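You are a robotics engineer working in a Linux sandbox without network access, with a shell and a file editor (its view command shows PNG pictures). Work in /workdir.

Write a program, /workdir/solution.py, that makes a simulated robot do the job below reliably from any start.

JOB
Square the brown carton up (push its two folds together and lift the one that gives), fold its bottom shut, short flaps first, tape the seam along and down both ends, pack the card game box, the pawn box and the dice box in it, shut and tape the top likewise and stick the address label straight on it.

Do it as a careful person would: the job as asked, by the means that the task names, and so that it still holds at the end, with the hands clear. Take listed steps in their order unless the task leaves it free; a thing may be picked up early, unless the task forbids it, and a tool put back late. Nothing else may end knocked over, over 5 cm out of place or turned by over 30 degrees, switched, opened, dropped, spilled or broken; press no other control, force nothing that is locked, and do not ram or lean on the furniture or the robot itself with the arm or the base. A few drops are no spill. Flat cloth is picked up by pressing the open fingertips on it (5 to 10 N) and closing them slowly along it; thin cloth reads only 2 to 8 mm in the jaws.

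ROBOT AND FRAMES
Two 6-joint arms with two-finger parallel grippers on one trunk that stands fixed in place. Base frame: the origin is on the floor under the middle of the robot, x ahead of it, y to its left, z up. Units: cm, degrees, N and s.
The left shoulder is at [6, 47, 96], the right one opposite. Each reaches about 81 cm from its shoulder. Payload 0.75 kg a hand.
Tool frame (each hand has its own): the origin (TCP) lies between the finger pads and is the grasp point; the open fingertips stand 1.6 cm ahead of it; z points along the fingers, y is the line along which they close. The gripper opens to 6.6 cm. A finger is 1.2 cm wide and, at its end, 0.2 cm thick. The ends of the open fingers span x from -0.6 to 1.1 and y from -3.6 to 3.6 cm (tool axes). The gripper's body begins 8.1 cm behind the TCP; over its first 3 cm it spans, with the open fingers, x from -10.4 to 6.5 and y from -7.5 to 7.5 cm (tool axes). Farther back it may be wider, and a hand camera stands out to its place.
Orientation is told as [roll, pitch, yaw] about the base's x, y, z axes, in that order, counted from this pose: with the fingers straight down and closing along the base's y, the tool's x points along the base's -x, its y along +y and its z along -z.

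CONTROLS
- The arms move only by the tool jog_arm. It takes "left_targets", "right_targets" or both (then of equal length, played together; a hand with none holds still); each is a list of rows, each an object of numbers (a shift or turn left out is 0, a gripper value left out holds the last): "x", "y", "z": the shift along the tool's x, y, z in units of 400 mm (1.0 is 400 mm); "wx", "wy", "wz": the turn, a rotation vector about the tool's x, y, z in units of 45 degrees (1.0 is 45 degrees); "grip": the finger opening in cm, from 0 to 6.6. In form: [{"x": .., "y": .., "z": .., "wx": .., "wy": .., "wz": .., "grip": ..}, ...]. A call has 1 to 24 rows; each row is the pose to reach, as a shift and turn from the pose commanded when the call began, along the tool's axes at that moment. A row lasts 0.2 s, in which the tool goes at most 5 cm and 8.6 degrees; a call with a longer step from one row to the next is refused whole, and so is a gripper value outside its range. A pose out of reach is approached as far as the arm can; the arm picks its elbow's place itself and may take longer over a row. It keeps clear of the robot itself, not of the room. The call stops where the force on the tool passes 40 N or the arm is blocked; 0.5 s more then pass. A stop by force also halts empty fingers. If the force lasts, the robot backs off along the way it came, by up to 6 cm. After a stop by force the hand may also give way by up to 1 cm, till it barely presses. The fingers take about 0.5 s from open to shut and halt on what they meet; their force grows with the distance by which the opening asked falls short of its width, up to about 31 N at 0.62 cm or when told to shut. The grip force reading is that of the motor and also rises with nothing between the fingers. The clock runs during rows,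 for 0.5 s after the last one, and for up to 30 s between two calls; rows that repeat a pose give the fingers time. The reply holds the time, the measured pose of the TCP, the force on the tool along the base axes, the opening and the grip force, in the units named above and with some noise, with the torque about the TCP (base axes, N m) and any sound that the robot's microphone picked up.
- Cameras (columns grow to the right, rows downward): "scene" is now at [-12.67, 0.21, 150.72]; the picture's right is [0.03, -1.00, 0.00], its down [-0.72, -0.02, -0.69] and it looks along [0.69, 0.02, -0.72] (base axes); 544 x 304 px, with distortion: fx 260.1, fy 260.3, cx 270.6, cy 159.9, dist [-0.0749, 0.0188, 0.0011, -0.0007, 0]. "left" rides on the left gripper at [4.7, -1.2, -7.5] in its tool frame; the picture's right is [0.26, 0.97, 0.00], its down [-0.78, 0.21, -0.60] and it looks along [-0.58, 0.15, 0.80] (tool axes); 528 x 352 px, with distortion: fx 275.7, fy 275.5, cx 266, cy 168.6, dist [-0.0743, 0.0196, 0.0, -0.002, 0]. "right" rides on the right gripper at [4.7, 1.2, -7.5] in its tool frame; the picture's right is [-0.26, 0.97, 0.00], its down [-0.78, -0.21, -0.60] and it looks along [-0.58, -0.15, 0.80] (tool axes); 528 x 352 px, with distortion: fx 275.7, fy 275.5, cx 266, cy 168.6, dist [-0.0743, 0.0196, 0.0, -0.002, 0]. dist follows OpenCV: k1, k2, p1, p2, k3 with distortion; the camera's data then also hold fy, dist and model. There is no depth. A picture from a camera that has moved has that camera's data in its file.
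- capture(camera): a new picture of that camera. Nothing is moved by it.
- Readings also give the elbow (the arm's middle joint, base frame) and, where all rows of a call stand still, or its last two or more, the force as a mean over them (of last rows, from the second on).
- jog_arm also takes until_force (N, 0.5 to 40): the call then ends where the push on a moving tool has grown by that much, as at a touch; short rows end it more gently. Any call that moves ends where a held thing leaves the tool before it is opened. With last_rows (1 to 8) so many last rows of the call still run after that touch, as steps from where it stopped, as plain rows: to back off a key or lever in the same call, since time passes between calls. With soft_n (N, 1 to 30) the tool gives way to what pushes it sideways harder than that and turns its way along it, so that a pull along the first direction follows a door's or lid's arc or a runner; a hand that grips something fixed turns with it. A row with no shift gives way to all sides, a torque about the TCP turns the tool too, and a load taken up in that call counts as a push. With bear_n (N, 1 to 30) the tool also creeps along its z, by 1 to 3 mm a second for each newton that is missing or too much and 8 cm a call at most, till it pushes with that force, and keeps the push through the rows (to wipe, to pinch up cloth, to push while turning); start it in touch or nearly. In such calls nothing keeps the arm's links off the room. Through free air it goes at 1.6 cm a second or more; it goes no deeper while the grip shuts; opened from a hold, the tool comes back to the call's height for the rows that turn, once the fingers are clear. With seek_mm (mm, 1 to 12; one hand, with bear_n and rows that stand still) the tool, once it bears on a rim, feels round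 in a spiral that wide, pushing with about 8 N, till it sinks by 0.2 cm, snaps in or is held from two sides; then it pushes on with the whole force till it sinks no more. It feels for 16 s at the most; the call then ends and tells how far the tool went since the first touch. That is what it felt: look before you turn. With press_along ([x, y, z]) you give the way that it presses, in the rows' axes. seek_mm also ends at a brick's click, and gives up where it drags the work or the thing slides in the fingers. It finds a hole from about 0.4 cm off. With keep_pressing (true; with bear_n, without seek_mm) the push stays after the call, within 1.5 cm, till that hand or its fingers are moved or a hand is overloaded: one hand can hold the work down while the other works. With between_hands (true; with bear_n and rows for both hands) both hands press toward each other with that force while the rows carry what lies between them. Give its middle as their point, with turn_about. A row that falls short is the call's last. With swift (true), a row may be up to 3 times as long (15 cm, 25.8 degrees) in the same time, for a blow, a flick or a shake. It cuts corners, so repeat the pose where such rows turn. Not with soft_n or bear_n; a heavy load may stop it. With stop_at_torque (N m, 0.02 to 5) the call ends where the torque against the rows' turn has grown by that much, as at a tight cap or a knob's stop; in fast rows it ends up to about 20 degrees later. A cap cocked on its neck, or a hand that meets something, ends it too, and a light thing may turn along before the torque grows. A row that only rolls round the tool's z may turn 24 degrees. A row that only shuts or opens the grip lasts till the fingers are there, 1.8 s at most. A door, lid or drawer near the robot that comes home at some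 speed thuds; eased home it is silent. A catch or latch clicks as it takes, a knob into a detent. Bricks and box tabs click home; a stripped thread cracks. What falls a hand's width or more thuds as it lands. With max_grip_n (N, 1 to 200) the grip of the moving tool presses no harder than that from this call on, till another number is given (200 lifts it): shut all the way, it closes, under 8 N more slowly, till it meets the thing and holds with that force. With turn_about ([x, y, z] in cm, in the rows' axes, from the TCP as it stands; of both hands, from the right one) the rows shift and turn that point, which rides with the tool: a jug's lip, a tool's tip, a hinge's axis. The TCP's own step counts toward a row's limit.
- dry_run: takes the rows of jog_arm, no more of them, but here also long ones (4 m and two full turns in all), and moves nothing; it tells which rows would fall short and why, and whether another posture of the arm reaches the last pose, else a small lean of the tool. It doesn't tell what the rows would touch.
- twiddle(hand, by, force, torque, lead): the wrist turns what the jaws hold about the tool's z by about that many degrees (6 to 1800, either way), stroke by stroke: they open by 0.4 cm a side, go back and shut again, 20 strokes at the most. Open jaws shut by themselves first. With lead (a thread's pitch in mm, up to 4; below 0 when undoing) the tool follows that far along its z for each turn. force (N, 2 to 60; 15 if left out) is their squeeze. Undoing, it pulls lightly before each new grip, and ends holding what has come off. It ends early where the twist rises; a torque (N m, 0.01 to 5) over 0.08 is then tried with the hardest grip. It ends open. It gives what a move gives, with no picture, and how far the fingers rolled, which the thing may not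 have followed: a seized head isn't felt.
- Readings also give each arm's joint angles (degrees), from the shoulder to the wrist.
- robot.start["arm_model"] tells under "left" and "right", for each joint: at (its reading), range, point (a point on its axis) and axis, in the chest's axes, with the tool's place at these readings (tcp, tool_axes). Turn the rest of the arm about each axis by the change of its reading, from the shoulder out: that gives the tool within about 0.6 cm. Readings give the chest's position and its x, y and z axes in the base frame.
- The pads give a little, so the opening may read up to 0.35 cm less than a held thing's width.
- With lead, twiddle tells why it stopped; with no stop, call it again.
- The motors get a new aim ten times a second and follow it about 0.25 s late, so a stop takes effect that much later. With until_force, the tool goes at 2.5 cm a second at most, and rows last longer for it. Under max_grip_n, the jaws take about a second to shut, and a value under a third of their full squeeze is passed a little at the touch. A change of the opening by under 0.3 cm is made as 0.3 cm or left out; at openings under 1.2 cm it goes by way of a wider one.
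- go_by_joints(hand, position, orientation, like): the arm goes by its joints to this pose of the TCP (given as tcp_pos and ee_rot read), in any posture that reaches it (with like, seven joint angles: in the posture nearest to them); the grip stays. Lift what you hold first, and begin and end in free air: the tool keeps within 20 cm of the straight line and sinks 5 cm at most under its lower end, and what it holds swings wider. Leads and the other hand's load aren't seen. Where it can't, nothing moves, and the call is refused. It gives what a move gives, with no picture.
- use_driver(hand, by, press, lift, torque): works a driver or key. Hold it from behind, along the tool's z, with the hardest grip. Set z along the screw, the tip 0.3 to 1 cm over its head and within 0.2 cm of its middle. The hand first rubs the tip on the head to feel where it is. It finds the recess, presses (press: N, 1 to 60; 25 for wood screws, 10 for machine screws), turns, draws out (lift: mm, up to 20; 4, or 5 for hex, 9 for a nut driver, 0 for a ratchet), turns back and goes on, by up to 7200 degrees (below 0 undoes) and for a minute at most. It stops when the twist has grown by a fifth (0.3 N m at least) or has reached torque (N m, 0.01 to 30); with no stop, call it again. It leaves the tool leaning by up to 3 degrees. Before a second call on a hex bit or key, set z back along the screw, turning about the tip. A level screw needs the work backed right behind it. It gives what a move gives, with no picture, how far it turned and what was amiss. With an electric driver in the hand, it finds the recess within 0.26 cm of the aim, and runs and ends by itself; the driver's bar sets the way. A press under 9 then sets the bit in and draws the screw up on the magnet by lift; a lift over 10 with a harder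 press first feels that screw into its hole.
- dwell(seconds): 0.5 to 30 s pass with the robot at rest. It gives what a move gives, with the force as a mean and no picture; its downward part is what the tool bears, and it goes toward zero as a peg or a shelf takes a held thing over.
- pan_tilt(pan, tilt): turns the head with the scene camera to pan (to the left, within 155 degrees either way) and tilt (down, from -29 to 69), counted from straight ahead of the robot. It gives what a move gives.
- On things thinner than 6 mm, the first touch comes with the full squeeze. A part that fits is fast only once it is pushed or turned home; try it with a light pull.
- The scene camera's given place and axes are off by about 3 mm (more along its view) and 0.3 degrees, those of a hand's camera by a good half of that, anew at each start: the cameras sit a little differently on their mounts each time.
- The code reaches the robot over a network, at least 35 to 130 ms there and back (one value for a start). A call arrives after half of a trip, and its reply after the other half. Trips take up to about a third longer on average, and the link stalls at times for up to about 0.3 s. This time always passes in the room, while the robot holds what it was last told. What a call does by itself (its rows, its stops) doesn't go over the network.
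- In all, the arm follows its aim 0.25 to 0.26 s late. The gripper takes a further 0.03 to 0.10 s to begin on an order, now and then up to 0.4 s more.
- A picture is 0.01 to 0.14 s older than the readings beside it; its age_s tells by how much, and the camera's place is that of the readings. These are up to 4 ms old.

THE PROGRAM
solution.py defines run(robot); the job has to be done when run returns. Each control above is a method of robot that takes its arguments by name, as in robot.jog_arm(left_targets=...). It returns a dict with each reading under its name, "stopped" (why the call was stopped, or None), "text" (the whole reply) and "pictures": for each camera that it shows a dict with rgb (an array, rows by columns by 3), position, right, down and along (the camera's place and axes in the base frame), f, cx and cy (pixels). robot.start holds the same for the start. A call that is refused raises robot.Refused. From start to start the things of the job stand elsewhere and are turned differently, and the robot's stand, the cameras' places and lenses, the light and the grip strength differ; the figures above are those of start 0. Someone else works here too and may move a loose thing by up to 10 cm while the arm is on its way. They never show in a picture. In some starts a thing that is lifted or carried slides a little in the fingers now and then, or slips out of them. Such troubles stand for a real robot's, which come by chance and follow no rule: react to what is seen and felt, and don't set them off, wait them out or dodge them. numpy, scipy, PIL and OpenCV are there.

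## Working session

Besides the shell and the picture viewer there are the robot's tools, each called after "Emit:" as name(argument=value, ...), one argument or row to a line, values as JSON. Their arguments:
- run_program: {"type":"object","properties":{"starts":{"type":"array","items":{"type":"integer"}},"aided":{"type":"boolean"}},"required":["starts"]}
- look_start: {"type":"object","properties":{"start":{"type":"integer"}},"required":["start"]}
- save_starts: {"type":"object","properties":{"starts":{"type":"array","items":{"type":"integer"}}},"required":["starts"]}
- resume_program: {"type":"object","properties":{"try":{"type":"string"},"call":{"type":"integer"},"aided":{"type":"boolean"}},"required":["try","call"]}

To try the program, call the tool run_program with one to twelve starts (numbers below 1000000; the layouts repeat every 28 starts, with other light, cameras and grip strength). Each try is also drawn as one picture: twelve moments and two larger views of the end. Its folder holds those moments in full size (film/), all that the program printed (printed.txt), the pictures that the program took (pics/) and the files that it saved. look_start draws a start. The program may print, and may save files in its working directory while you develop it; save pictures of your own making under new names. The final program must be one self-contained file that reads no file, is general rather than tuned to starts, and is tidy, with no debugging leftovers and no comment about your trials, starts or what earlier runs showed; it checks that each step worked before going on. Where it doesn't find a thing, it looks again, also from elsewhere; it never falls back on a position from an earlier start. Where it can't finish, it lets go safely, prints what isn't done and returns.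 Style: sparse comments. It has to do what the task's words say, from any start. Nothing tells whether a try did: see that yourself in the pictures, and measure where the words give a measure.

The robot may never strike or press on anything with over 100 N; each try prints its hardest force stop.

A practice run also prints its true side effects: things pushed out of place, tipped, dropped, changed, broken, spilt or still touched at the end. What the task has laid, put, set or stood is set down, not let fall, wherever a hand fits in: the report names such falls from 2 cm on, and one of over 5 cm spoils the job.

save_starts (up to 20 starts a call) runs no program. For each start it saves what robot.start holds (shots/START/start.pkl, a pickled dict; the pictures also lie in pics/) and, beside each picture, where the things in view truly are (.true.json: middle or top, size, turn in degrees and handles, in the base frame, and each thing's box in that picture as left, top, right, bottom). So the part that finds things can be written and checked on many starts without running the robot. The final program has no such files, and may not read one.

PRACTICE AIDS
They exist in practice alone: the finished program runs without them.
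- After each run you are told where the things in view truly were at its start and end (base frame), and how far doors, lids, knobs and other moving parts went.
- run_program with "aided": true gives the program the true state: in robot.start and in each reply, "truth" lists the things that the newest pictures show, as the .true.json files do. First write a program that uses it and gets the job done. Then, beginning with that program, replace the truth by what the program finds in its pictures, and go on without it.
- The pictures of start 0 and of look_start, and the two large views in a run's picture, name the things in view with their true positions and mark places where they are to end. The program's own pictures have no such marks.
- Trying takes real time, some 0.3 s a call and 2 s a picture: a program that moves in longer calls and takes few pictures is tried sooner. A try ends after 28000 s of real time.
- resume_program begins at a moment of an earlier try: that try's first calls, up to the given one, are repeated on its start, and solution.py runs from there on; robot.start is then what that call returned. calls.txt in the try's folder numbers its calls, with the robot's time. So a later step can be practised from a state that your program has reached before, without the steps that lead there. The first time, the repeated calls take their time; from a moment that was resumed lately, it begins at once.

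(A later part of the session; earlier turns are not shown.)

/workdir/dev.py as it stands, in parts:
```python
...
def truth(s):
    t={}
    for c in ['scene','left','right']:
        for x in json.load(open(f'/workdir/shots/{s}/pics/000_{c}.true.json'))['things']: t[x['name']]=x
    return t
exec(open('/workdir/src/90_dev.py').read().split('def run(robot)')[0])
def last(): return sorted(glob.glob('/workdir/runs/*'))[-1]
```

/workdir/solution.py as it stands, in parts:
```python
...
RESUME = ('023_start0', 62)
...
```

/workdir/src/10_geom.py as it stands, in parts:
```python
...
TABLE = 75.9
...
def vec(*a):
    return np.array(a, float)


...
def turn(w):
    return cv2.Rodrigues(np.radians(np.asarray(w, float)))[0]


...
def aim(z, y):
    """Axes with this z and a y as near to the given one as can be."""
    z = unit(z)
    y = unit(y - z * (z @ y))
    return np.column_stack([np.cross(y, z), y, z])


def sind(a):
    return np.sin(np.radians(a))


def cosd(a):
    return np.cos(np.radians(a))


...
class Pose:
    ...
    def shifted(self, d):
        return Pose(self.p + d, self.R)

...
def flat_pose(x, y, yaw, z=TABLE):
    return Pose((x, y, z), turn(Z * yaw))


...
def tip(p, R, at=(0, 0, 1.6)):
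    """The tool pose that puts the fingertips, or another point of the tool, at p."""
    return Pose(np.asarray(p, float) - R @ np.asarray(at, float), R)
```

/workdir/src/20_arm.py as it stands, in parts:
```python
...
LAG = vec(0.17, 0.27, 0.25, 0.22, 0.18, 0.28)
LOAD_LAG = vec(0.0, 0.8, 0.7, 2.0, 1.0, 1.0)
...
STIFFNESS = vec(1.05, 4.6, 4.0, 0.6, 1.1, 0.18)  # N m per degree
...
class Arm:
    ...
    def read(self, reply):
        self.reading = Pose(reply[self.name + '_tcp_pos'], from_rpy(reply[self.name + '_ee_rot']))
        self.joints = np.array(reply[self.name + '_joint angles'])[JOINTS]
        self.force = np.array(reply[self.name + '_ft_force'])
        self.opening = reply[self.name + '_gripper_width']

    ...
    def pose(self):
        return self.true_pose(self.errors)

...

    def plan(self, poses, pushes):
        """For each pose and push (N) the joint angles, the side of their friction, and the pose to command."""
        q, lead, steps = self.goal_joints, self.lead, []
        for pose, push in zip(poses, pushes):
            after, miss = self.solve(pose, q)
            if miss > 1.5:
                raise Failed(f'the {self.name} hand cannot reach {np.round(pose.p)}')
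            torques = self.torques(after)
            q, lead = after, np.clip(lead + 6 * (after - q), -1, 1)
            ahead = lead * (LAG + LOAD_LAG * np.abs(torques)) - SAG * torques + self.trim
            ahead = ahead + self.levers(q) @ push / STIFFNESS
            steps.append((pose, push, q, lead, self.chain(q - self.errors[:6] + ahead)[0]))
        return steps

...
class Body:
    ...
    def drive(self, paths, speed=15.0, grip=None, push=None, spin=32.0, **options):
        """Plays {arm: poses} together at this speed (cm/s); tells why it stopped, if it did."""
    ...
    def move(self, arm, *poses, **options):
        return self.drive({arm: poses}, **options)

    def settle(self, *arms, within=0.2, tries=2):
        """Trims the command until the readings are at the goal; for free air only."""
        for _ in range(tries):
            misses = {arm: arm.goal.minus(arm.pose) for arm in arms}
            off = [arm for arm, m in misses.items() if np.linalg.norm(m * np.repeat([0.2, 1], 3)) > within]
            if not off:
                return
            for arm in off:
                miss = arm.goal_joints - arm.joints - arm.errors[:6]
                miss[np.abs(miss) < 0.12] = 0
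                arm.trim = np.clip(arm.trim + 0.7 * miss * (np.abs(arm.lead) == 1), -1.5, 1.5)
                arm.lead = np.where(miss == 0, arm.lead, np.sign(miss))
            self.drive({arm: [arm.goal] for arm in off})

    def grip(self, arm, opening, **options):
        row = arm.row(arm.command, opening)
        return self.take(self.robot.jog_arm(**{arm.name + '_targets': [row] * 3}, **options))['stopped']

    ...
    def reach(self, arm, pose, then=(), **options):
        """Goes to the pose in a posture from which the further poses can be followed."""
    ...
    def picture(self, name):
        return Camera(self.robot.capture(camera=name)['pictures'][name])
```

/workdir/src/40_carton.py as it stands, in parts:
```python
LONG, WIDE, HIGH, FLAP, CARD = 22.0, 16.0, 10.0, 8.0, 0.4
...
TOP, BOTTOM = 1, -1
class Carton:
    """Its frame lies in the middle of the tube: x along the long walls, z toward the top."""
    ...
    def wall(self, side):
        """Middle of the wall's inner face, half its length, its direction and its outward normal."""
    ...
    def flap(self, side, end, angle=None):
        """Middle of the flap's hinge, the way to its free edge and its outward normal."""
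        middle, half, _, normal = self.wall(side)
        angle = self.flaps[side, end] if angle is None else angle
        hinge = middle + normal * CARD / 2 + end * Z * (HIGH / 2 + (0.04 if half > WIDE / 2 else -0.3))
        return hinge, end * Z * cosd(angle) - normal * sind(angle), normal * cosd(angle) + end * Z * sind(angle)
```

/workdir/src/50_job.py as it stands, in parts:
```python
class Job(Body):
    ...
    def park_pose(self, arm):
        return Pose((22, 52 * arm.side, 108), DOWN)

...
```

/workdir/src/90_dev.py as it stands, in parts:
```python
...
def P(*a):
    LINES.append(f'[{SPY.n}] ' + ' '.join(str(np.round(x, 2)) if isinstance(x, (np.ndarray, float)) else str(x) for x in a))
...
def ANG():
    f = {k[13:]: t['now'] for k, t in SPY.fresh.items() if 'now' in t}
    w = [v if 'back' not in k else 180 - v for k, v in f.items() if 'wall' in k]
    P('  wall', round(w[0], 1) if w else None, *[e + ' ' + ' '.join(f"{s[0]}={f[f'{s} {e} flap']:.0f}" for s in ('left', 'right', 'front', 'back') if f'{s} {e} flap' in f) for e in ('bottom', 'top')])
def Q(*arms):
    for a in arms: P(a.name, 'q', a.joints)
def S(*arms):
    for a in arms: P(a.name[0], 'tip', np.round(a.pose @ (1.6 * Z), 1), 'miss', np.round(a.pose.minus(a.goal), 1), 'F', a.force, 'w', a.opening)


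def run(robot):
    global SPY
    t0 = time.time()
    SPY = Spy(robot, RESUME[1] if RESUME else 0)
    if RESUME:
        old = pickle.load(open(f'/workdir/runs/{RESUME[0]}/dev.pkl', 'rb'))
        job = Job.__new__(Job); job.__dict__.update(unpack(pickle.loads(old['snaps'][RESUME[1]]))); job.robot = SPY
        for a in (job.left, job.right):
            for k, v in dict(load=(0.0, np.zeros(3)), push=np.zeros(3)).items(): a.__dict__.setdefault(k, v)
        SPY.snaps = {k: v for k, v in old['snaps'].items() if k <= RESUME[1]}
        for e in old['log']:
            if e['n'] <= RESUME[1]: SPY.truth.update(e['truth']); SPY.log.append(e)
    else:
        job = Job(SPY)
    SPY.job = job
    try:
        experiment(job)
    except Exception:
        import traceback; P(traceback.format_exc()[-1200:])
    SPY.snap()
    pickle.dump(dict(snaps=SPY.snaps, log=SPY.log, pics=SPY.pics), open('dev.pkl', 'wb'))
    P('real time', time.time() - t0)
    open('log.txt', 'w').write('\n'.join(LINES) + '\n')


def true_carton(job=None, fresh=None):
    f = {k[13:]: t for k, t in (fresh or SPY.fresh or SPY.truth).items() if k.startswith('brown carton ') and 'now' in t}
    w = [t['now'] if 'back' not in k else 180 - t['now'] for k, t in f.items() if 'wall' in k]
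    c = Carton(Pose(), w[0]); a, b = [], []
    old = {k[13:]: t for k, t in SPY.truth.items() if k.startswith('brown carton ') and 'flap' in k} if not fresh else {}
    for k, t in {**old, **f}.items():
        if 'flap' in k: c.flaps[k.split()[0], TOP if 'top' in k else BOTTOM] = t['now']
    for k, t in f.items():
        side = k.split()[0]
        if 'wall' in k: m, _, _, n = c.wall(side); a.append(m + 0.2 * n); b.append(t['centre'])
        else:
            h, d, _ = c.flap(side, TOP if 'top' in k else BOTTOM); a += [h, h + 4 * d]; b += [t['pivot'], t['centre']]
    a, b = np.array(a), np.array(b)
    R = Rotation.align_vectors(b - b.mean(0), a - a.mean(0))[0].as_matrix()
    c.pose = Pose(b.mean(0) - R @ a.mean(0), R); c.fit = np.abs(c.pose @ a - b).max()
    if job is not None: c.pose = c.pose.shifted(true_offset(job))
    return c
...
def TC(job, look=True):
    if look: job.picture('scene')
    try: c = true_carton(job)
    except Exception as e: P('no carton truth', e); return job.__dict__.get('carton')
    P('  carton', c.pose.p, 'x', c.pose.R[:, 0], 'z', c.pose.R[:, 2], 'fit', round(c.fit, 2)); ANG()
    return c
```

```bash
cd /workdir && ./lg; ./see 3 1 6
```

```text
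runs/024_start0
[63]   carton [ 46.64 -13.33  89.05] x [ 0.92 -0.38  0.  ] z [ 0.  0. -1.] fit 0.12
[63]   wall 79.1 bottom l=-0 r=0 f=1 b=0 top l=-0 r=0 b=0
[66] left q [ 74.2  23.7  71.2 -41.4  48.7  61.7]
[66] right q [22.8 27.  57.9 14.  64.3 35.9]
[67] l tip [33.6 -7.5 99.8] miss [ 0.2  0.2 -0.1 -0.1 -0.1  0. ] F [ 0.9 -1.4  1.4] w 2.0
[67] r tip [ 59.5 -19.4  99.6] miss [-0.3  0.5  0.1 -0.  -0.1 -0.2] F [1.3 0.5 2.6] w 2.04
[68] l tip [ 37.1 -11.   99. ] miss [-0.2  0.2 -1.3 -1.3 -0.5 -0.2] F [-6.1  9.2 -0.1] w 1.97
[68] r tip [ 55.6 -17.3  99.6] miss [ 0.4 -0.3 -1.8  0.7 -1.   0.4] F [9.6 2.5 1.8] w 2.07
[69]   carton [ 43.99 -16.9   89.05] x [1. 0. 0.] z [ 0. -0. -1.] fit 0.13
[69]   wall 54.7 bottom l=11 r=6 f=-4 b=-2 top l=-0 r=0 f=-0
[70] l tip [ 37.6 -13.3  97.5] miss [-0.5  0.2 -2.6 -2.8 -1.5  0.3] F [-8.4  7.5  2.7] w 1.92
[70] r tip [ 54.4 -16.4  99.3] miss [ 1.8 -2.  -3.1  1.5 -1.4  2.1] F [7.1 0.2 8.7] w 2.11
[71]   carton [ 43.56 -17.87  89.05] x [ 0.99  0.11 -0.  ] z [-0.  0. -1.] fit 0.13
[71]   wall 41.9 bottom l=19 r=7 f=-13 b=-4 top l=-0 r=0 b=0
[72] l tip [ 39.8 -13.3  94.4] miss [-0.5  0.1 -1.3 -1.5 -0.9  0.2] F [-2.9  0.1  6.2] w 2.02
[72] r tip [ 54.  -15.5  98. ] miss [ 2.2 -4.6 -1.9  1.9 -1.1  3.7] F [ 6.2 -1.5 31.9] w 1.9
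[73]   carton [ 43.83 -16.93  89.  ] x [0.96 0.28 0.  ] z [-0.    0.01 -1.  ] fit 0.13
[73]   wall 29.3 bottom l=17 r=1 f=-14 b=-12 top r=0 f=5 b=-11
[74] l tip [ 38.1 -10.7  98.7] miss [ 0.4  0.2 -0.2 -0.3 -0.3 -0.5] F [ 2.9 -9.8 -1. ] w 2.0
[74] r tip [ 55.  -16.5  99. ] miss [-0.2 -0.  -0.2  0.2 -0.2 -0.2] F [-3.6 -2.8 -1.6] w 2.04
[75]   carton [ 42.35 -14.14  90.8 ] x [ 0.95  0.29 -0.12] z [-0.18  0.19 -0.96] fit 0.11
[75]   wall 48.8 bottom l=9 r=2 f=-5 b=-2 top r=0 f=1 b=-1
[76] l tip [ 40.7 -13.2  95.1] miss [-4.1 -2.1 -0.7 -0.2 -1.1  3.8] F [ 1.3 -5.9 19.7] w 2.06
[76] r tip [ 53.  -15.   91.8] miss [ 0.2 -1.  -0.1  0.5 -0.3  0.6] F [3.7 2.1 7.9] w 1.97
[77]   carton [ 42.79 -14.3   89.02] x [ 0.92  0.38 -0.  ] z [-0.01  0.01 -1.  ] fit 0.14
[77]   wall 12.9 bottom l=6 r=7 f=-6 b=-92 top l=-1 f=-1 b=-9
[77] left q [ 68.8  42.6  59.7 -46.9  35.8  67.1]
[77] right q [31.4 22.6 91.2 13.9 33.2 37.5]
[78] l tip [ 39.5 -11.3  97.7] miss [ 0.4  0.4  0.4 -0.  -0.1 -0.6] F [ 3.4 -9.4 -1.6] w 2.06
[78] r tip [ 54.1 -15.6  98.3] miss [-0.   0.1 -0.2  0.4 -0.1 -0. ] F [-5.  -3.6 -0.5] w 2.04
[79]   carton [ 43.46 -13.25  91.06] x [ 0.91  0.42 -0.  ] z [-0.07  0.15 -0.99] fit 0.12
[79]   wall 34.2 bottom l=7 r=4 f=-5 b=-45 top l=-1 r=-1 f=-0
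[81]   carton [ 43.42 -13.18  91.05] x [ 0.91  0.42 -0.  ] z [-0.07  0.15 -0.99] fit 0.12
[81]   wall 34.4 bottom l=7 r=4 f=-5 b=-45 top r=-1 f=-0 b=-1
[81] real time 63.09
```

View /workdir/tmp/m.png

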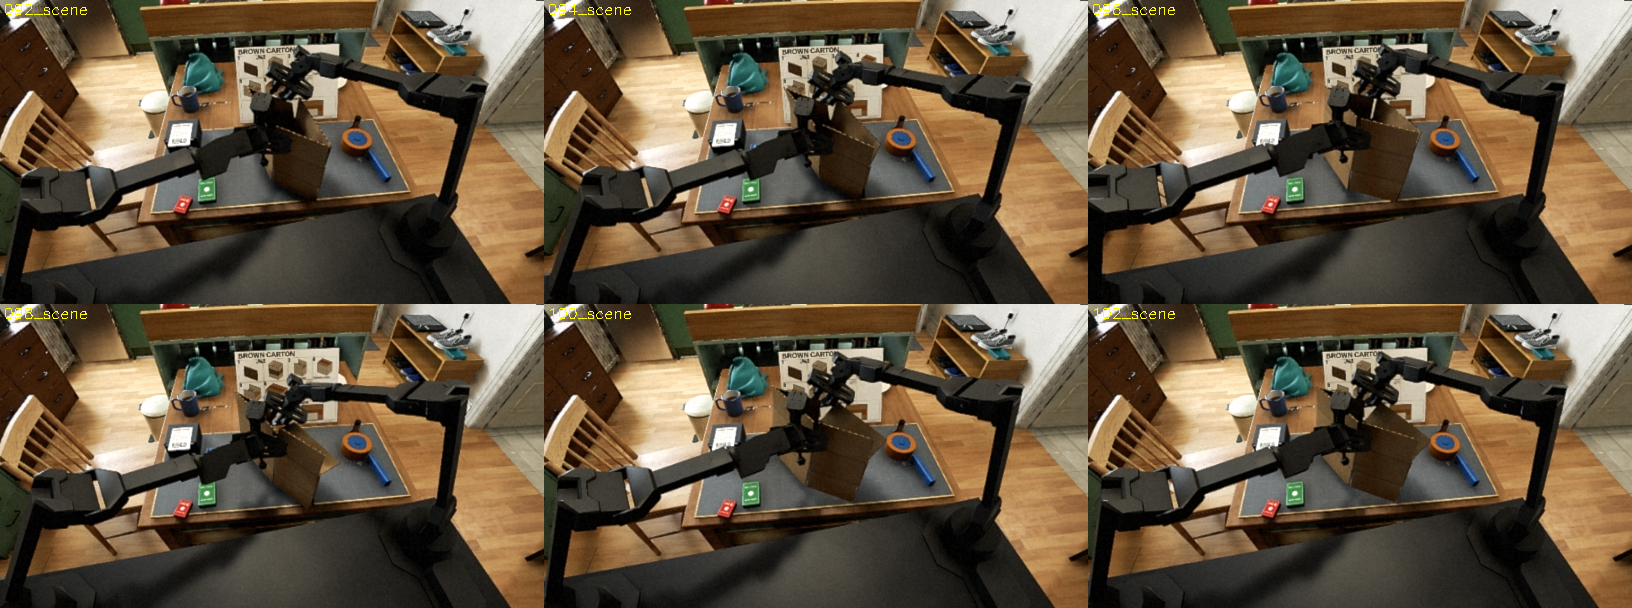

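```bash
cd /workdir
python3 - <<'E'
s=open('src/20_arm.py').read()
s=s.replace('''    def plan(self, poses, pushes):''','''    def felt(self):
        """The force that the fingertips exert, reckoned from how far the joints trail."""
        q = self.goal_joints
        levers, friction = self.levers(q), STIFFNESS * (LAG + LOAD_LAG * np.abs(self.torques(q)))
        torques = STIFFNESS * (q - self.joints - self.errors[:6])
        return self.push + np.linalg.lstsq(levers / friction[:, None], torques / friction, rcond=None)[0]

    def plan(self, poses, pushes):''')
s=s.replace('''    def settle(self''','''    def work(self, paths, most=12.0, **options):
        """Like drive, but step by step, each with the push that the step before met."""
        for k in range(max(map(len, paths.values()))):
            forces = {arm: arm.felt() for arm in paths}
            pushes = {arm: f / max(1, np.linalg.norm(f) / most) for arm, f in forces.items()}
            stopped = self.drive({arm: [poses[min(k, len(poses) - 1)]] for arm, poses in paths.items()},
                                 push=pushes, **options)
            if stopped:
                return stopped
        return None

    def settle(self''')
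open('src/20_arm.py','w').write(s)
s=open('src/90_dev.py').read()
s=s.replace("""'F', a.force, 'w', a.opening)""","""'felt', np.round(a.felt(), 1), 'w', a.opening)""")
s=s.replace("""    P('  carton', c.pose.p, 'x', c.pose.R[:, 0], 'z', c.pose.R[:, 2], 'fit', round(c.fit, 2)); ANG()""","""    f = {k[13:] for k in SPY.fresh}
    P('  C', np.round(c.pose.p, 1), 'yaw', round(c.pose.yaw, 1), 'z', c.pose.R[:, 2], 'th', round(c.angle, 1), *[e + ' ' + ' '.join(f"{s[0]}={c.flaps[s, k]:.0f}" for s in ('left', 'right', 'front', 'back') if f'{s} {e} flap' in f) for e, k in (('bottom', BOTTOM), ('top', TOP))])""")
open('src/90_dev.py','w').write(s)
E
cat > exp/b.py <<'E'
def experiment(j):
    L, R = j.left, j.right
    c = TC(j); K = c.pose
    xc, yc = K.R[:, 0], K.R[:, 1]
    def pinch(depth):
        h, d, n = c.flap('front', BOTTOM, 0)
        return K @ tip(h + d * (FLAP - depth) - X * 1, aim(-d * sind(50) + X * cosd(50), -n))
    j.move(R, R.goal.shifted(vec(-10, -10, 6)))
    j.reach(L, pinch(-4), grip=4); j.move(L, pinch(2), speed=6); j.grip(L, 0); S(L); Q(L)
    sq = Carton(K @ Pose(c.wall('front')[0] + Y * 8), 90); K2 = sq.pose
    RR = aim(-Z * sind(55) + vec(cosd(20), sind(20), 0) * cosd(55), -yc)
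    def at(a, off=0.5, r=6.5, up=0):
        h, d, n = sq.flap('right', BOTTOM, a)
        return tip(K2 @ (h + d * r + n * off - Y * 2) + up * Z, RR)
    j.reach(R, at(0, 5, up=5), grip=1.5); j.move(R, at(0, 4)); S(L, R); TC(j)
    j.move(R, at(0), speed=4); S(L, R); TC(j)
    hold = L.goal
    for a in (8, 16, 25, 35, 50, 65, 80, 95, 110, 125):
        j.work({L: [hold], R: [at(a)]}, speed=4); S(L, R); TC(j)
    for a in (110, 95, 80, 65, 50):
        j.drive({L: [hold], R: [at(a)]}, speed=4); S(R); TC(j)
E
./mk exp/b.py 023_start0 62
```

```text
ok time 39
right [ 36. -11.  71. -33.  34.  54.] [ 66.  20. 101.  -8.  99.  92.]
left [  54.   41.   35.  -19.   48. -148.] [  55.   44.   46.  -16.   58. -144.]
```

```bash
cd /workdir && sed -i 's/X \* cosd(50), -n))/X * cosd(50), n))/; s/- X \* 1, aim/- X * 2, aim/' exp/b.py && ./mk exp/b.py 023_start0 62
```

```text
ok time 43
right [ 36. -11.  71. -33.  34.  54.] [ 66.  20. 101.  -8.  99.  92.]
left [ -6. -36.  41. -20.  45.  -8.] [ 55.  42. 119.  -1.  96.  37.]
```

Emit:
resume_program(
  try="023_start0",
  call=62,
  aided=true,
)

```text
start 0: the program ran to its end; ended at 95 s after 2 calls; force stops 0; side effects: none; picture: runs/025_start0/film.png
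truly, at the start (base frame, cm): card game box middle [38.0, 9.3, 77.0], turned -94.0 degrees; brown carton inside top [42.0, -8.8, 84.2], turned -97.0 degrees; pawn box middle [53.7, 5.5, 77.4], turned -16.0 degrees; dice box middle [33.9, 17.3, 76.9], turned -115.0 degrees; address label middle [60.5, 16.8, 83.4], turned -97.0 degrees; brown carton front bottom flap middle [37.4, -8.3, 76.1], turned to 0.0 degrees (shut 90.0, open 0.0); brown carton left bottom flap middle [38.1, -5.3, 76.7], turned to 0.0 degrees (shut 90.0, open 0.0); brown carton back bottom flap middle [35.6, -24.2, 77.0], turned to 0.0 degrees (shut 90.0, open 0.0); brown carton left wall middle [46.8, -6.3, 76.7], turned to 2.0 degrees (shut 90.0, open 0.0); brown carton back wall middle [44.6, -25.2, 77.0], turned to 178.0 degrees (shut 90.0, open 0.0); packing board middle [47.5, -17.5, 75.4], turned -97.0 degrees; label feeder middle [63.1, 16.5, 79.6], turned -97.0 degrees; brown carton left top flap middle [55.5, -7.3, 76.7], turned to 0.0 degrees (shut 90.0, open 0.0); brown carton front top flap middle [55.5, -10.4, 76.1], turned to 0.0 degrees (shut 90.0, open 0.0); brown carton back top flap middle [53.7, -26.2, 77.0], turned to 0.0 degrees (shut 90.0, open 0.0)
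truly, at the end (base frame, cm): brown carton middle [50.7, -6.6, 89.0], turned 158.0 degrees; card game box middle [38.0, 9.3, 77.0], turned -94.0 degrees; brown carton inside top [47.6, -14.2, 93.5], turned 158.0 degrees; pawn box middle [54.8, 5.1, 77.4], turned -13.0 degrees; dice box middle [33.9, 17.3, 76.9], turned -115.0 degrees; address label middle [60.5, 16.8, 83.4], turned -97.0 degrees; brown carton back bottom flap middle [41.8, -20.3, 98.2], turned to 0.3 degrees (shut 90.0, open 0.0); brown carton right bottom flap middle [35.9, -9.2, 97.8], turned to 0.0 degrees (shut 90.0, open 0.0); brown carton back wall middle [41.8, -20.3, 89.0], turned to 100.9 degrees (shut 90.0, open 0.0); brown carton left bottom flap middle [56.6, -17.8, 97.8], turned to -0.0 degrees (shut 90.0, open 0.0); brown carton right wall middle [35.9, -9.2, 89.0], turned to 79.1 degrees (shut 90.0, open 0.0); brown carton front bottom flap middle [50.7, -6.7, 98.2], turned to 0.8 degrees (shut 90.0, open 0.0); brown carton back top flap middle [41.8, -20.3, 79.9], turned to 0.0 degrees (shut 90.0, open 0.0); brown carton left wall middle [56.6, -17.8, 89.0], turned to 79.1 degrees (shut 90.0, open 0.0); brown carton right top flap middle [35.9, -9.2, 80.3], turned to 0.0 degrees (shut 90.0, open 0.0); blue tape gun middle [43.3, -48.8, 78.8], turned 3.0 degrees
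truly, parts that move: brown carton front bottom flap turns from 90 (shut) to 0 (open) degrees: 0 at the start, 0 to 0.8 on the way, 0.8 at the end; brown carton left bottom flap turns from 90 (shut) to 0 (open) degrees: 0 at the start, 0 to 0 on the way, -0 at the end; brown carton back bottom flap turns from 90 (shut) to 0 (open) degrees: 0 at the start, 0 to 0.3 on the way, 0.3 at the end; brown carton left wall turns from 90 (shut) to 0 (open) degrees: 2 at the start, 2 to 79.1 on the way, 79.1 at the end; brown carton back wall turns from 90 (shut) to 0 (open) degrees: 178 at the start, 100.9 to 178 on the way, 100.9 at the end; brown carton left top flap turns from 90 (shut) to 0 (open) degrees: 0 at the start, 0 to 0 on the way, -0 at the end; brown carton front top flap turns from 90 (shut) to 0 (open) degrees: 0 at the start, 0 to 0 on the way, 0 at the end; brown carton back top flap turns from 90 (shut) to 0 (open) degrees: 0 at the start, 0 to 0 on the way, 0 at the end
```

```bash
cd /workdir && ./lg; ./see 4 0.85 16
```

```text
runs/025_start0
[63]   C [ 46.6 -13.3  89.1] yaw -22.4 z [ 0.  0. -1.] th 79.1 bottom l=-0 r=0 f=1 b=0 top l=-0 r=0 b=0
[64] Traceback (most recent call last):
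  File "solution.py", line 682, in run
    experiment(job)
    ~~~~~~~~~~^^^^^
  File "solution.py", line 727, in experiment
    j.reach(L, pinch(-4), grip=4); j.move(L, pinch(2), speed=6); j.grip(L, 0); S(L); Q(L)
    ~~~~~~~^^^^^^^^^^^^^^^^^^^^^^
  File "solution.py", line 429, in reach
    raise Failed(f'the {arm.name} arm has no posture for the work at {np.round(pose.p)}')
<run_path>.Failed: the left arm has no posture for the work at [ 48.  -5. 107.]

[64] real time 3.24
```

View /workdir/tmp/m.png

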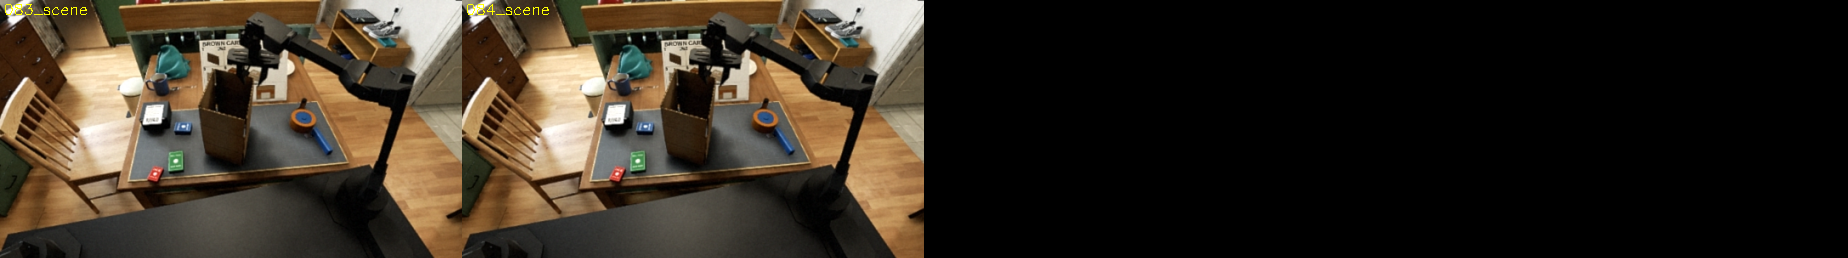

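```bash
cd /workdir && python3 - <<'E'
s=open('src/90_dev.py').read()
s=s.replace("(fresh or SPY.fresh or SPY.truth)","(fresh or SPY.fresh or SPY.seen)")
s=s.replace("""            if e['n'] <= RESUME[1]: SPY.truth.update(e['truth']); SPY.log.append(e)""","""            if e['n'] <= RESUME[1]:
                SPY.truth.update(e['truth']); SPY.log.append(e)
                if sum('brown carton ' in k for k in e['truth']) > 5: SPY.seen = e['truth']""")
open('src/90_dev.py','w').write(s)
E
cat > exp/b.py <<'E'
def experiment(j):
    L, R = j.left, j.right
    c = TC(j); K = c.pose
    xc, yc = K.R[:, 0], K.R[:, 1]
    sq = Carton(K @ Pose(c.wall('back')[0] - Y * 8), 90); K2 = sq.pose
    RL = aim(-Z * sind(40) + vec(cosd(-35), sind(-35), 0) * cosd(40), -yc)
    def at(a, off=0.5, r=6.5, up=0):
        h, d, n = sq.flap('right', BOTTOM, a)
        return tip(K2 @ (h + d * r + n * off + Y * 3.5) + up * Z, RL)
    j.reach(L, at(0, 4, up=3), grip=1.5); j.move(L, at(0, 2)); S(L, R); TC(j)
    j.move(L, at(0), speed=4); S(L, R); TC(j)
    hold = R.goal
    for a in (8, 16, 25, 35, 50, 65, 80, 95, 110, 125):
        j.work({R: [hold], L: [at(a)]}, speed=4); S(L, R); TC(j)
    for a in (110, 95, 80, 65, 50):
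        j.drive({R: [hold], L: [at(a)]}, speed=4); S(L); TC(j)
E
./mk exp/b.py 023_start0 58
```

```text
ok time 35
left [ -6. -40.  49. -47.  39.  -8.] [ 79.  47. 122.  -2.  96.  68.]
right [39. 16. 78. -9. 82. 60.] [39. 17. 79. -9. 82. 60.]
```

Emit:
resume_program(
  try="023_start0",
  call=58,
  aided=true,
)

```text
start 0: the program ran to its end; ended at 114 s after 36 calls; force stops 0; side effects: swap carton back bottom is still touched; swap carton right bottom is still touched; picture: runs/026_start0/film.png
truly, at the start (base frame, cm): card game box middle [38.0, 9.3, 77.0], turned -94.0 degrees; brown carton inside top [42.0, -8.8, 84.2], turned -97.0 degrees; pawn box middle [53.7, 5.5, 77.4], turned -16.0 degrees; dice box middle [33.9, 17.3, 76.9], turned -115.0 degrees; address label middle [60.5, 16.8, 83.4], turned -97.0 degrees; brown carton front bottom flap middle [37.4, -8.3, 76.1], turned to 0.0 degrees (shut 90.0, open 0.0); brown carton left bottom flap middle [38.1, -5.3, 76.7], turned to 0.0 degrees (shut 90.0, open 0.0); brown carton back bottom flap middle [35.6, -24.2, 77.0], turned to 0.0 degrees (shut 90.0, open 0.0); brown carton left wall middle [46.8, -6.3, 76.7], turned to 2.0 degrees (shut 90.0, open 0.0); brown carton back wall middle [44.6, -25.2, 77.0], turned to 178.0 degrees (shut 90.0, open 0.0); packing board middle [47.5, -17.5, 75.4], turned -97.0 degrees; label feeder middle [63.1, 16.5, 79.6], turned -97.0 degrees; brown carton left top flap middle [55.5, -7.3, 76.7], turned to 0.0 degrees (shut 90.0, open 0.0); brown carton front top flap middle [55.5, -10.4, 76.1], turned to 0.0 degrees (shut 90.0, open 0.0); brown carton back top flap middle [53.7, -26.2, 77.0], turned to 0.0 degrees (shut 90.0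, open 0.0)
truly, at the end (base frame, cm): brown carton middle [57.9, -15.5, 89.2], turned 158.0 degrees; card game box middle [38.0, 9.3, 77.0], turned -94.0 degrees; brown carton inside top [54.8, -23.1, 93.7], turned 158.0 degrees; pawn box middle [54.8, 5.1, 77.4], turned -13.0 degrees; dice box middle [33.9, 17.3, 76.9], turned -115.0 degrees; address label middle [60.5, 16.8, 83.4], turned -97.0 degrees; brown carton back bottom flap middle [42.4, -20.6, 98.3], turned to 0.2 degrees (shut 90.0, open 0.0); brown carton right bottom flap middle [39.9, -13.8, 97.9], turned to 1.9 degrees (shut 90.0, open 0.0); brown carton right wall middle [39.9, -13.8, 89.2], turned to 39.5 degrees (shut 90.0, open 0.0); brown carton back wall middle [42.5, -20.7, 89.2], turned to 140.5 degrees (shut 90.0, open 0.0); brown carton front bottom flap middle [57.8, -15.5, 98.4], turned to 0.8 degrees (shut 90.0, open 0.0); brown carton left bottom flap middle [60.4, -22.4, 98.0], turned to -0.0 degrees (shut 90.0, open 0.0); brown carton right top flap middle [40.0, -13.8, 80.4], turned to -0.2 degrees (shut 90.0, open 0.0); brown carton left wall middle [60.4, -22.4, 89.3], turned to 39.5 degrees (shut 90.0, open 0.0); brown carton back top flap middle [42.5, -20.6, 80.1], turned to 1.0 degrees (shut 90.0, open 0.0); brown carton front top flap middle [57.9, -15.7, 80.1], turned to 1.2 degrees (shut 90.0, open 0.0)
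truly, parts that move: brown carton front bottom flap turns from 90 (shut) to 0 (open) degrees: 0 at the start, 0 to 0.8 on the way, 0.8 at the end; brown carton left bottom flap turns from 90 (shut) to 0 (open) degrees: 0 at the start, 0 to 0 on the way, -0 at the end; brown carton back bottom flap turns from 90 (shut) to 0 (open) degrees: 0 at the start, -10.9 to 0.4 on the way, 0.2 at the end; brown carton left wall turns from 90 (shut) to 0 (open) degrees: 2 at the start, 2 to 83.1 on the way, 39.5 at the end; brown carton back wall turns from 90 (shut) to 0 (open) degrees: 178 at the start, 96.9 to 178 on the way, 140.5 at the end; brown carton left top flap turns from 90 (shut) to 0 (open) degrees: 0 at the start, 0 to 0 on the way, -0 at the end; brown carton front top flap turns from 90 (shut) to 0 (open) degrees: 0 at the start, 0 to 1.2 on the way, 1.2 at the end; brown carton back top flap turns from 90 (shut) to 0 (open) degrees: 0 at the start, -0.9 to 1 on the way, 1 at the end
```

```bash
cd /workdir && ./lg; ./see 4 0.85 16
```

```text
runs/026_start0
[59]   C [ 46.7 -13.3  89.2] yaw -22.5 z [-0.01  0.01 -1.  ] th 79.1 bottom l=-0 r=0 f=1 b=0 top l=-0 r=0 b=0
[61] l tip [ 32.2 -11.  100.7] miss [-0.2 -0.1  0.2  0.3 -0.1  0.2] felt [-0.2 -0.2  0.4] w 1.5
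[61] r tip [ 43.4 -20.7  99.5] miss [-0.1 -0.2 -0.2  0.1  0.  -0. ] felt [-0.  -0.1 -2.3] w 0.24
[62]   C [ 46.7 -13.3  89.2] yaw -22.5 z [-0.01  0.01 -1.  ] th 79.1 bottom l=-0 r=0 f=1 b=0 top l=-0 r=0 b=0
[63] l tip [ 33.5 -11.2 100.3] miss [ 0.3 -0.1  0.2  0.2  0.2 -0.2] felt [-0.6  0.8 -0.1] w 1.5
[63] r tip [ 43.4 -20.7  99.5] miss [-0.1 -0.2 -0.2  0.1  0.  -0. ] felt [-0.  -0.1 -2.3] w 0.24
[64]   C [ 46.7 -13.3  89.2] yaw -22.5 z [-0.01  0.01 -1.  ] th 79.1 bottom l=-0 r=0 f=1 b=0 top l=-0 r=0 b=0
[65] l tip [ 34.1 -11.7 100.3] miss [ 0.3  0.2  0.1 -0.1  0.1 -0.3] felt [-0.4  0.5  0.1] w 1.5
[65] r tip [ 43.5 -20.7  99.5] miss [-0.2 -0.2 -0.2  0.1  0.  -0. ] felt [ 1.   0.5 -6.9] w 0.24
[66]   C [ 46.8 -13.3  89.2] yaw -22.4 z [-0.01  0.01 -1.  ] th 79.1 bottom l=-0 r=0 f=1 b=0 top l=-0 r=0 b=0
[67] l tip [ 34.5 -12.3 100.2] miss [ 0.3  0.3 -0.5 -0.5 -0.1 -0.2] felt [0.4 0.4 1.1] w 1.5
[67] r tip [ 43.5 -20.7  99.5] miss [-0.2 -0.2 -0.1  0.1  0.  -0. ] felt [  1.9   1.1 -11.5] w 0.24
[68]   C [ 46.7 -13.3  89.2] yaw -22.4 z [-0.01  0.01 -1.  ] th 79.1 bottom l=-0 r=4 f=1 b=0 top l=-0 r=0 b=0
[69] l tip [ 35.1 -12.7 100.1] miss [ 0.3  0.2 -0.8 -0.8 -0.2  0. ] felt [ 2.5 -1.2  1.1] w 1.5
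[69] r tip [ 43.5 -20.6  99.4] miss [-0.  -0.1 -0.1  0.2  0.1 -0.1] felt [  2.4   1.3 -14.1] w 0.24
[70]   C [ 47.1 -13.4  89.1] yaw -22.4 z [-0.01  0.01 -1.  ] th 76.3 bottom l=-0 r=9 f=1 b=0 top l=-0 r=0 b=-1
[71] l tip [ 37.3 -12.6  99.8] miss [-0.1 -0.2  0.3  0.5  0.3  0.2] felt [0.9 0.5 1.7] w 1.47
[71] r tip [ 43.8 -21.   99.3] miss [-0.1 -0.  -0.6  0.5 -0.3 -0.1] felt [ 0.7  1.7 -8.6] w 0.27
[72]   C [ 49.1 -15.   89. ] yaw -22.2 z [ 0. -0. -1.] th 61.5 bottom l=-0 r=10 f=1 b=-3 top l=-0 r=0 b=-1
[73] l tip [ 38.4 -13.2  99. ] miss [ 0.  -0.4  0.1  0.3  0.2  0.4] felt [ 1.8 -1.8 -0. ] w 1.44
[73] r tip [ 44.  -21.4  99.3] miss [-0.3 -0.  -0.7  0.7 -0.6 -0.2] felt [-0.8  3.3 -4.7] w 0.31
[74]   C [ 50.2 -16.2  89.1] yaw -21.4 z [ 0.  0. -1.] th 51.4 bottom l=-0 r=11 f=1 b=-5 top r=0 b=-1
[75] l tip [ 39.5 -13.6  97.4] miss [-0.1 -0.2  0.2  0.5  0.2  0.2] felt [ 0.4 -0.5  1.1] w 1.48
[75] r tip [ 43.9 -21.1  99.3] miss [-0.1 -0.1 -0.4  0.6 -0.3 -0.2] felt [-2.7  3.8 -1.5] w 0.27
[76]   C [ 50.8 -18.5  89.1] yaw -21.8 z [ 0.  0. -1.] th 33.5 bottom l=-0 r=3 f=1 b=-1 top r=0 b=-0
[77] l tip [ 39.8 -14.2  96.3] miss [-0.6 -0.5 -0.1  0.2 -0.2  0.7] felt [ 0.9 -1.7 -0.1] w 1.48
[77] r tip [ 43.2 -20.2  99.3] miss [ 0.3  0.5  0.4 -0.1  0.5 -0.2] felt [-1.7  3.6  0.7] w 0.24
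[78]   C [ 50.3 -19.5  89.1] yaw -21.4 z [ 0. -0. -1.] th 22.0 bottom l=-0 r=2 f=1 b=-0 top r=0 b=-0
[79] l tip [ 39.8 -14.3  94.9] miss [-1.5 -0.3  0.4 -0.  -0.2  1. ] felt [ 0.9 -1.4 -3. ] w 1.48
[79] r tip [ 43.  -19.9  99.3] miss [ 0.5  0.7  1.1 -0.4  0.8 -0.2] felt [0.4 2.9 2. ] w 0.24
[80]   C [ 50.  -19.5  89.1] yaw -20.5 z [ 0.  0. -1.] th 19.1 bottom l=-0 r=1 f=1 b=-0 top r=0 b=1
[81] l tip [ 39.6 -14.6  94.5] miss [-4.2  0.3  1.3  0.  -0.5  2.3] felt [-0.4  1.4 -3.7] w 1.47
[81] r tip [ 43.  -20.   99.3] miss [ 0.4  0.7  1.2 -0.3  0.8 -0.2] felt [2.5 2.3 2.4] w 0.25
[82]   C [ 50.  -19.7  89.1] yaw -20.1 z [ 0.    0.01 -1.  ] th 17.6 bottom l=-0 r=1 f=1 b=0 top r=0 b=1
[83] l tip [ 39.1 -13.4  90.4] miss [ 0.3  0.7  0.7  0.2  0.3 -0.2] felt [ 0.5 -0.9 -0.8] w 1.5
[83] r tip [ 43.6 -20.4  99.5] miss [ 0.2 -0.2  0.2  0.2  0.3 -0. ] felt [ 3.1  2.3 -1.9] w 0.24
[84]   C [ 50.5 -18.6  89.2] yaw -21.8 z [ 0.   -0.03 -1.  ] th 31.5 bottom l=-0 r=1 f=1 b=-1 top r=-0 b=1
[85] l tip [ 39.6 -13.9  91.8] miss [ 0.6  0.4  0.2  0.   0.1 -0.4] felt [ 1.1 -2.3  3.1] w 1.48
[86]   C [ 50.9 -19.3  89.2] yaw -22.5 z [ 0.01 -0.03 -1.  ] th 31.9 bottom l=-0 r=1 f=1 b=-1 top r=-0 b=1
[87] l tip [ 39.8 -13.8  93. ] miss [ 1.2  0.6  0.2  0.   0.3 -0.8] felt [ 0.5 -1.3  3.4] w 1.48
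[88]   C [ 50.9 -19.3  89.2] yaw -22.7 z [ 0.01 -0.02 -1.  ] th 31.5 bottom l=-0 r=1 f=1 b=-0 top r=-0 b=1
[89] l tip [ 39.9 -13.7  94.9] miss [ 0.6  0.3  0.4  0.3  0.3 -0.6] felt [-0.1 -0.7  0.8] w 1.48
[90]   C [ 50.9 -19.1  89.3] yaw -22.6 z [ 0.01 -0.01 -1.  ] th 31.8 bottom l=-0 r=1 f=1 b=0 top r=-0 b=1
[91] l tip [ 39.3 -13.6  96.6] miss [ 0.6  0.3  0.5  0.3  0.2 -0.6] felt [ 0.8 -2.2  0.6] w 1.48
[92]   C [ 50.8 -18.8  89.3] yaw -22.4 z [ 0.01 -0.01 -1.  ] th 34.0 bottom l=-0 r=1 f=1 b=0 top r=-0 b=1
[93] l tip [ 38.4 -13.3  98.1] miss [ 0.3  0.4  0.3  0.3  0.1 -0.4] felt [-0.8  0.5  2.8] w 1.48
[94]   C [ 50.6 -17.9  89.2] yaw -22.2 z [ 0.   -0.01 -1.  ] th 39.5 bottom l=-0 r=2 f=1 b=0 top r=-0 f=1 b=1
[94] real time 83.05
```

View /workdir/tmp/m.png

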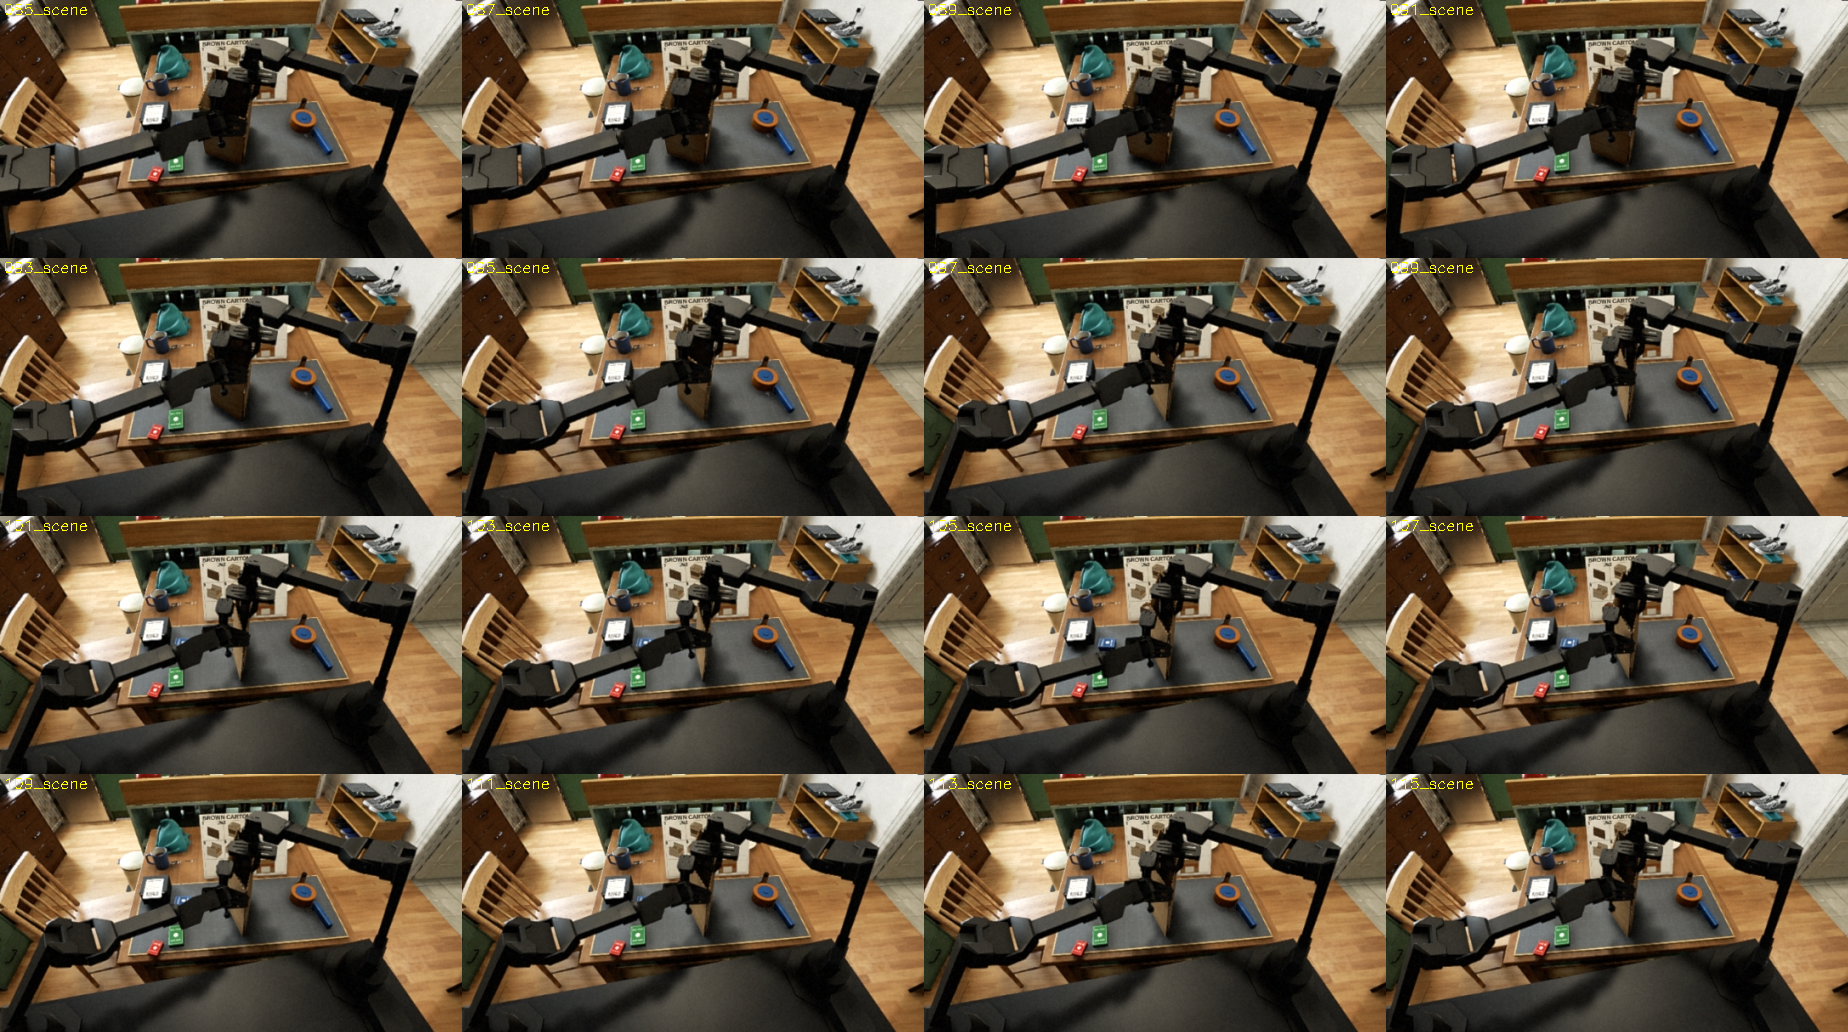

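```bash
cd /workdir
cat > exp/b.py <<'E'
def stand(j):
    L, R = j.left, j.right
    c = TC(j)
    def hand(K, depth=2.5, a=10):
        h, d, n = c.flap('back', BOTTOM, 0)
        z = -d * cosd(a) + X * sind(a)
        return K @ tip(h + d * (FLAP - depth) + X * 1.0, aim(z, -n))
    K = c.pose
    goal = j.board @ vec(-4, 2, 0)
    yaw = -75 - K.yaw
    def at(t, lift):
        phi = 90 * min(1, 1.4 * t)
        p = K.p + (goal - K.p) * t; p[2] = TABLE + 13.05 * sind(phi) + 8.3 * cosd(phi) + lift
        return Pose(p, turn(Z * yaw * t) @ turn(K.R @ X * phi) @ K.R)
    way = [hand(K.shifted(6 * Z), -5), hand(K, -2), hand(K)] + [hand(at(t, 2.5)) for t in np.linspace(0, 1, 8)] + [hand(at(1, 0))]
    j.move(L, j.park_pose(L))
    j.reach(R, way[0], way[1:], grip=4)
    j.move(R, way[1]); j.move(R, way[2], speed=6); j.grip(R, 0); S(R)
    R.load = (0.08, vec(0, 0, 10))
    j.move(R, *way[3:-1], speed=8); S(R); TC(j)
    R.load = (0.0, vec(0, 0, 10))
    j.move(R, way[-1], speed=3); S(R); j.grip(R, 4)
    j.move(R, hand(at(1, 0), -3), speed=8)

def experiment(j):
    L, R = j.left, j.right
    stand(j)
    c = TC(j)
    m = c.pose @ c.wall('back')[0]
    F = flat_pose(m[0], m[1], c.pose.yaw + 90, 93.7)
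    def at(arm, a, off=0.0, r=7, up=0, pitch=50):
        s = arm.side
        p = vec(0.4, s * (11.2 - r * sind(a) + (0.5 + off) * cosd(a)), r * cosd(a) + 0.5 * sind(a) + up)
        return F @ tip(p, aim(vec(0, -s * cosd(pitch), -sind(pitch)), X * s))
    def both(*angles, **k): return {a: [at(a, x, **k) for x in angles] for a in (L, R)}
    j.reach(R, at(R, 0, 5, up=6), grip=2.4); j.reach(L, at(L, 0, 5, up=6), grip=2.4)
    j.drive(both(0, off=2)); S(L, R); Q(L, R); TC(j)
    j.drive(both(0), speed=4); S(L, R); TC(j)
    for a in (10, 20, 30, 45, 60, 75, 90, 105):
        j.work(both(a), speed=4); S(L, R); TC(j)
    for a in (90, 70, 50, 30):
        j.drive(both(a), speed=4); S(L, R); TC(j)
E
./mk exp/b.py 021_start0 45
```

```text
Traceback (most recent call last):
  File "solution.py", line 684, in run
    experiment(job)
    ~~~~~~~~~~^^^^^
  File "solution.py", line 756, in experiment
    j.reach(R, at(R, 0, 5, up=6), grip=2.4); j.reach(L, at(L, 0, 5, up=6), grip=2.4)
    ~~~~~~~^^^^^^^^^^^^^^^^^^^^^^^^^^^^^^^^
  File "solution.py", line 429, in reach
    raise Failed(f'the {arm.name} arm has no posture for the work at {np.round(pose.p)}')
sol.Failed: the right arm has no posture for the work at [ 48.  -1. 108.]

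[58] real time 0.19
 time 27
left [-15. -37.  90.  -4.  58. -89.] [ 22.  20. 122.  43.  98. -15.]
right [  11.  -10.   29. -110.   63.   11.] [ 88.  41. 133.   5. 118. 122.]
```

```bash
cd /workdir && python3 - <<'E'
s=open('src/90_dev.py').read()
s=s.replace("""    if look: job.picture('scene')
""","""    if look: job.picture('scene')
    if not SPY.fresh and 'planned' in job.__dict__: return job.planned
""")
open('src/90_dev.py','w').write(s)
s=open('exp/b.py').read()
s=s.replace("""    j.move(R, hand(at(1, 0), -3), speed=8)
""","""    j.move(R, hand(at(1, 0), -3), speed=8); j.planned = Carton(at(1, 0), c.angle)
""")
s=s.replace("""    c = TC(j)
    m = c.pose""","""    c = j.planned = TC(j)
    m = c.pose""")
open('exp/b.py','w').write(s)
E
./mk exp/b.py 021_start0 45
```

```text
ok time 63
left [-15. -39.  61.  -4.  38. -89.] [ 62.  38. 122.  43.  98.   5.]
right [   2.  -13.   29. -110.   59. -109.] [ 88.  41. 133.  45. 118. 122.]
```

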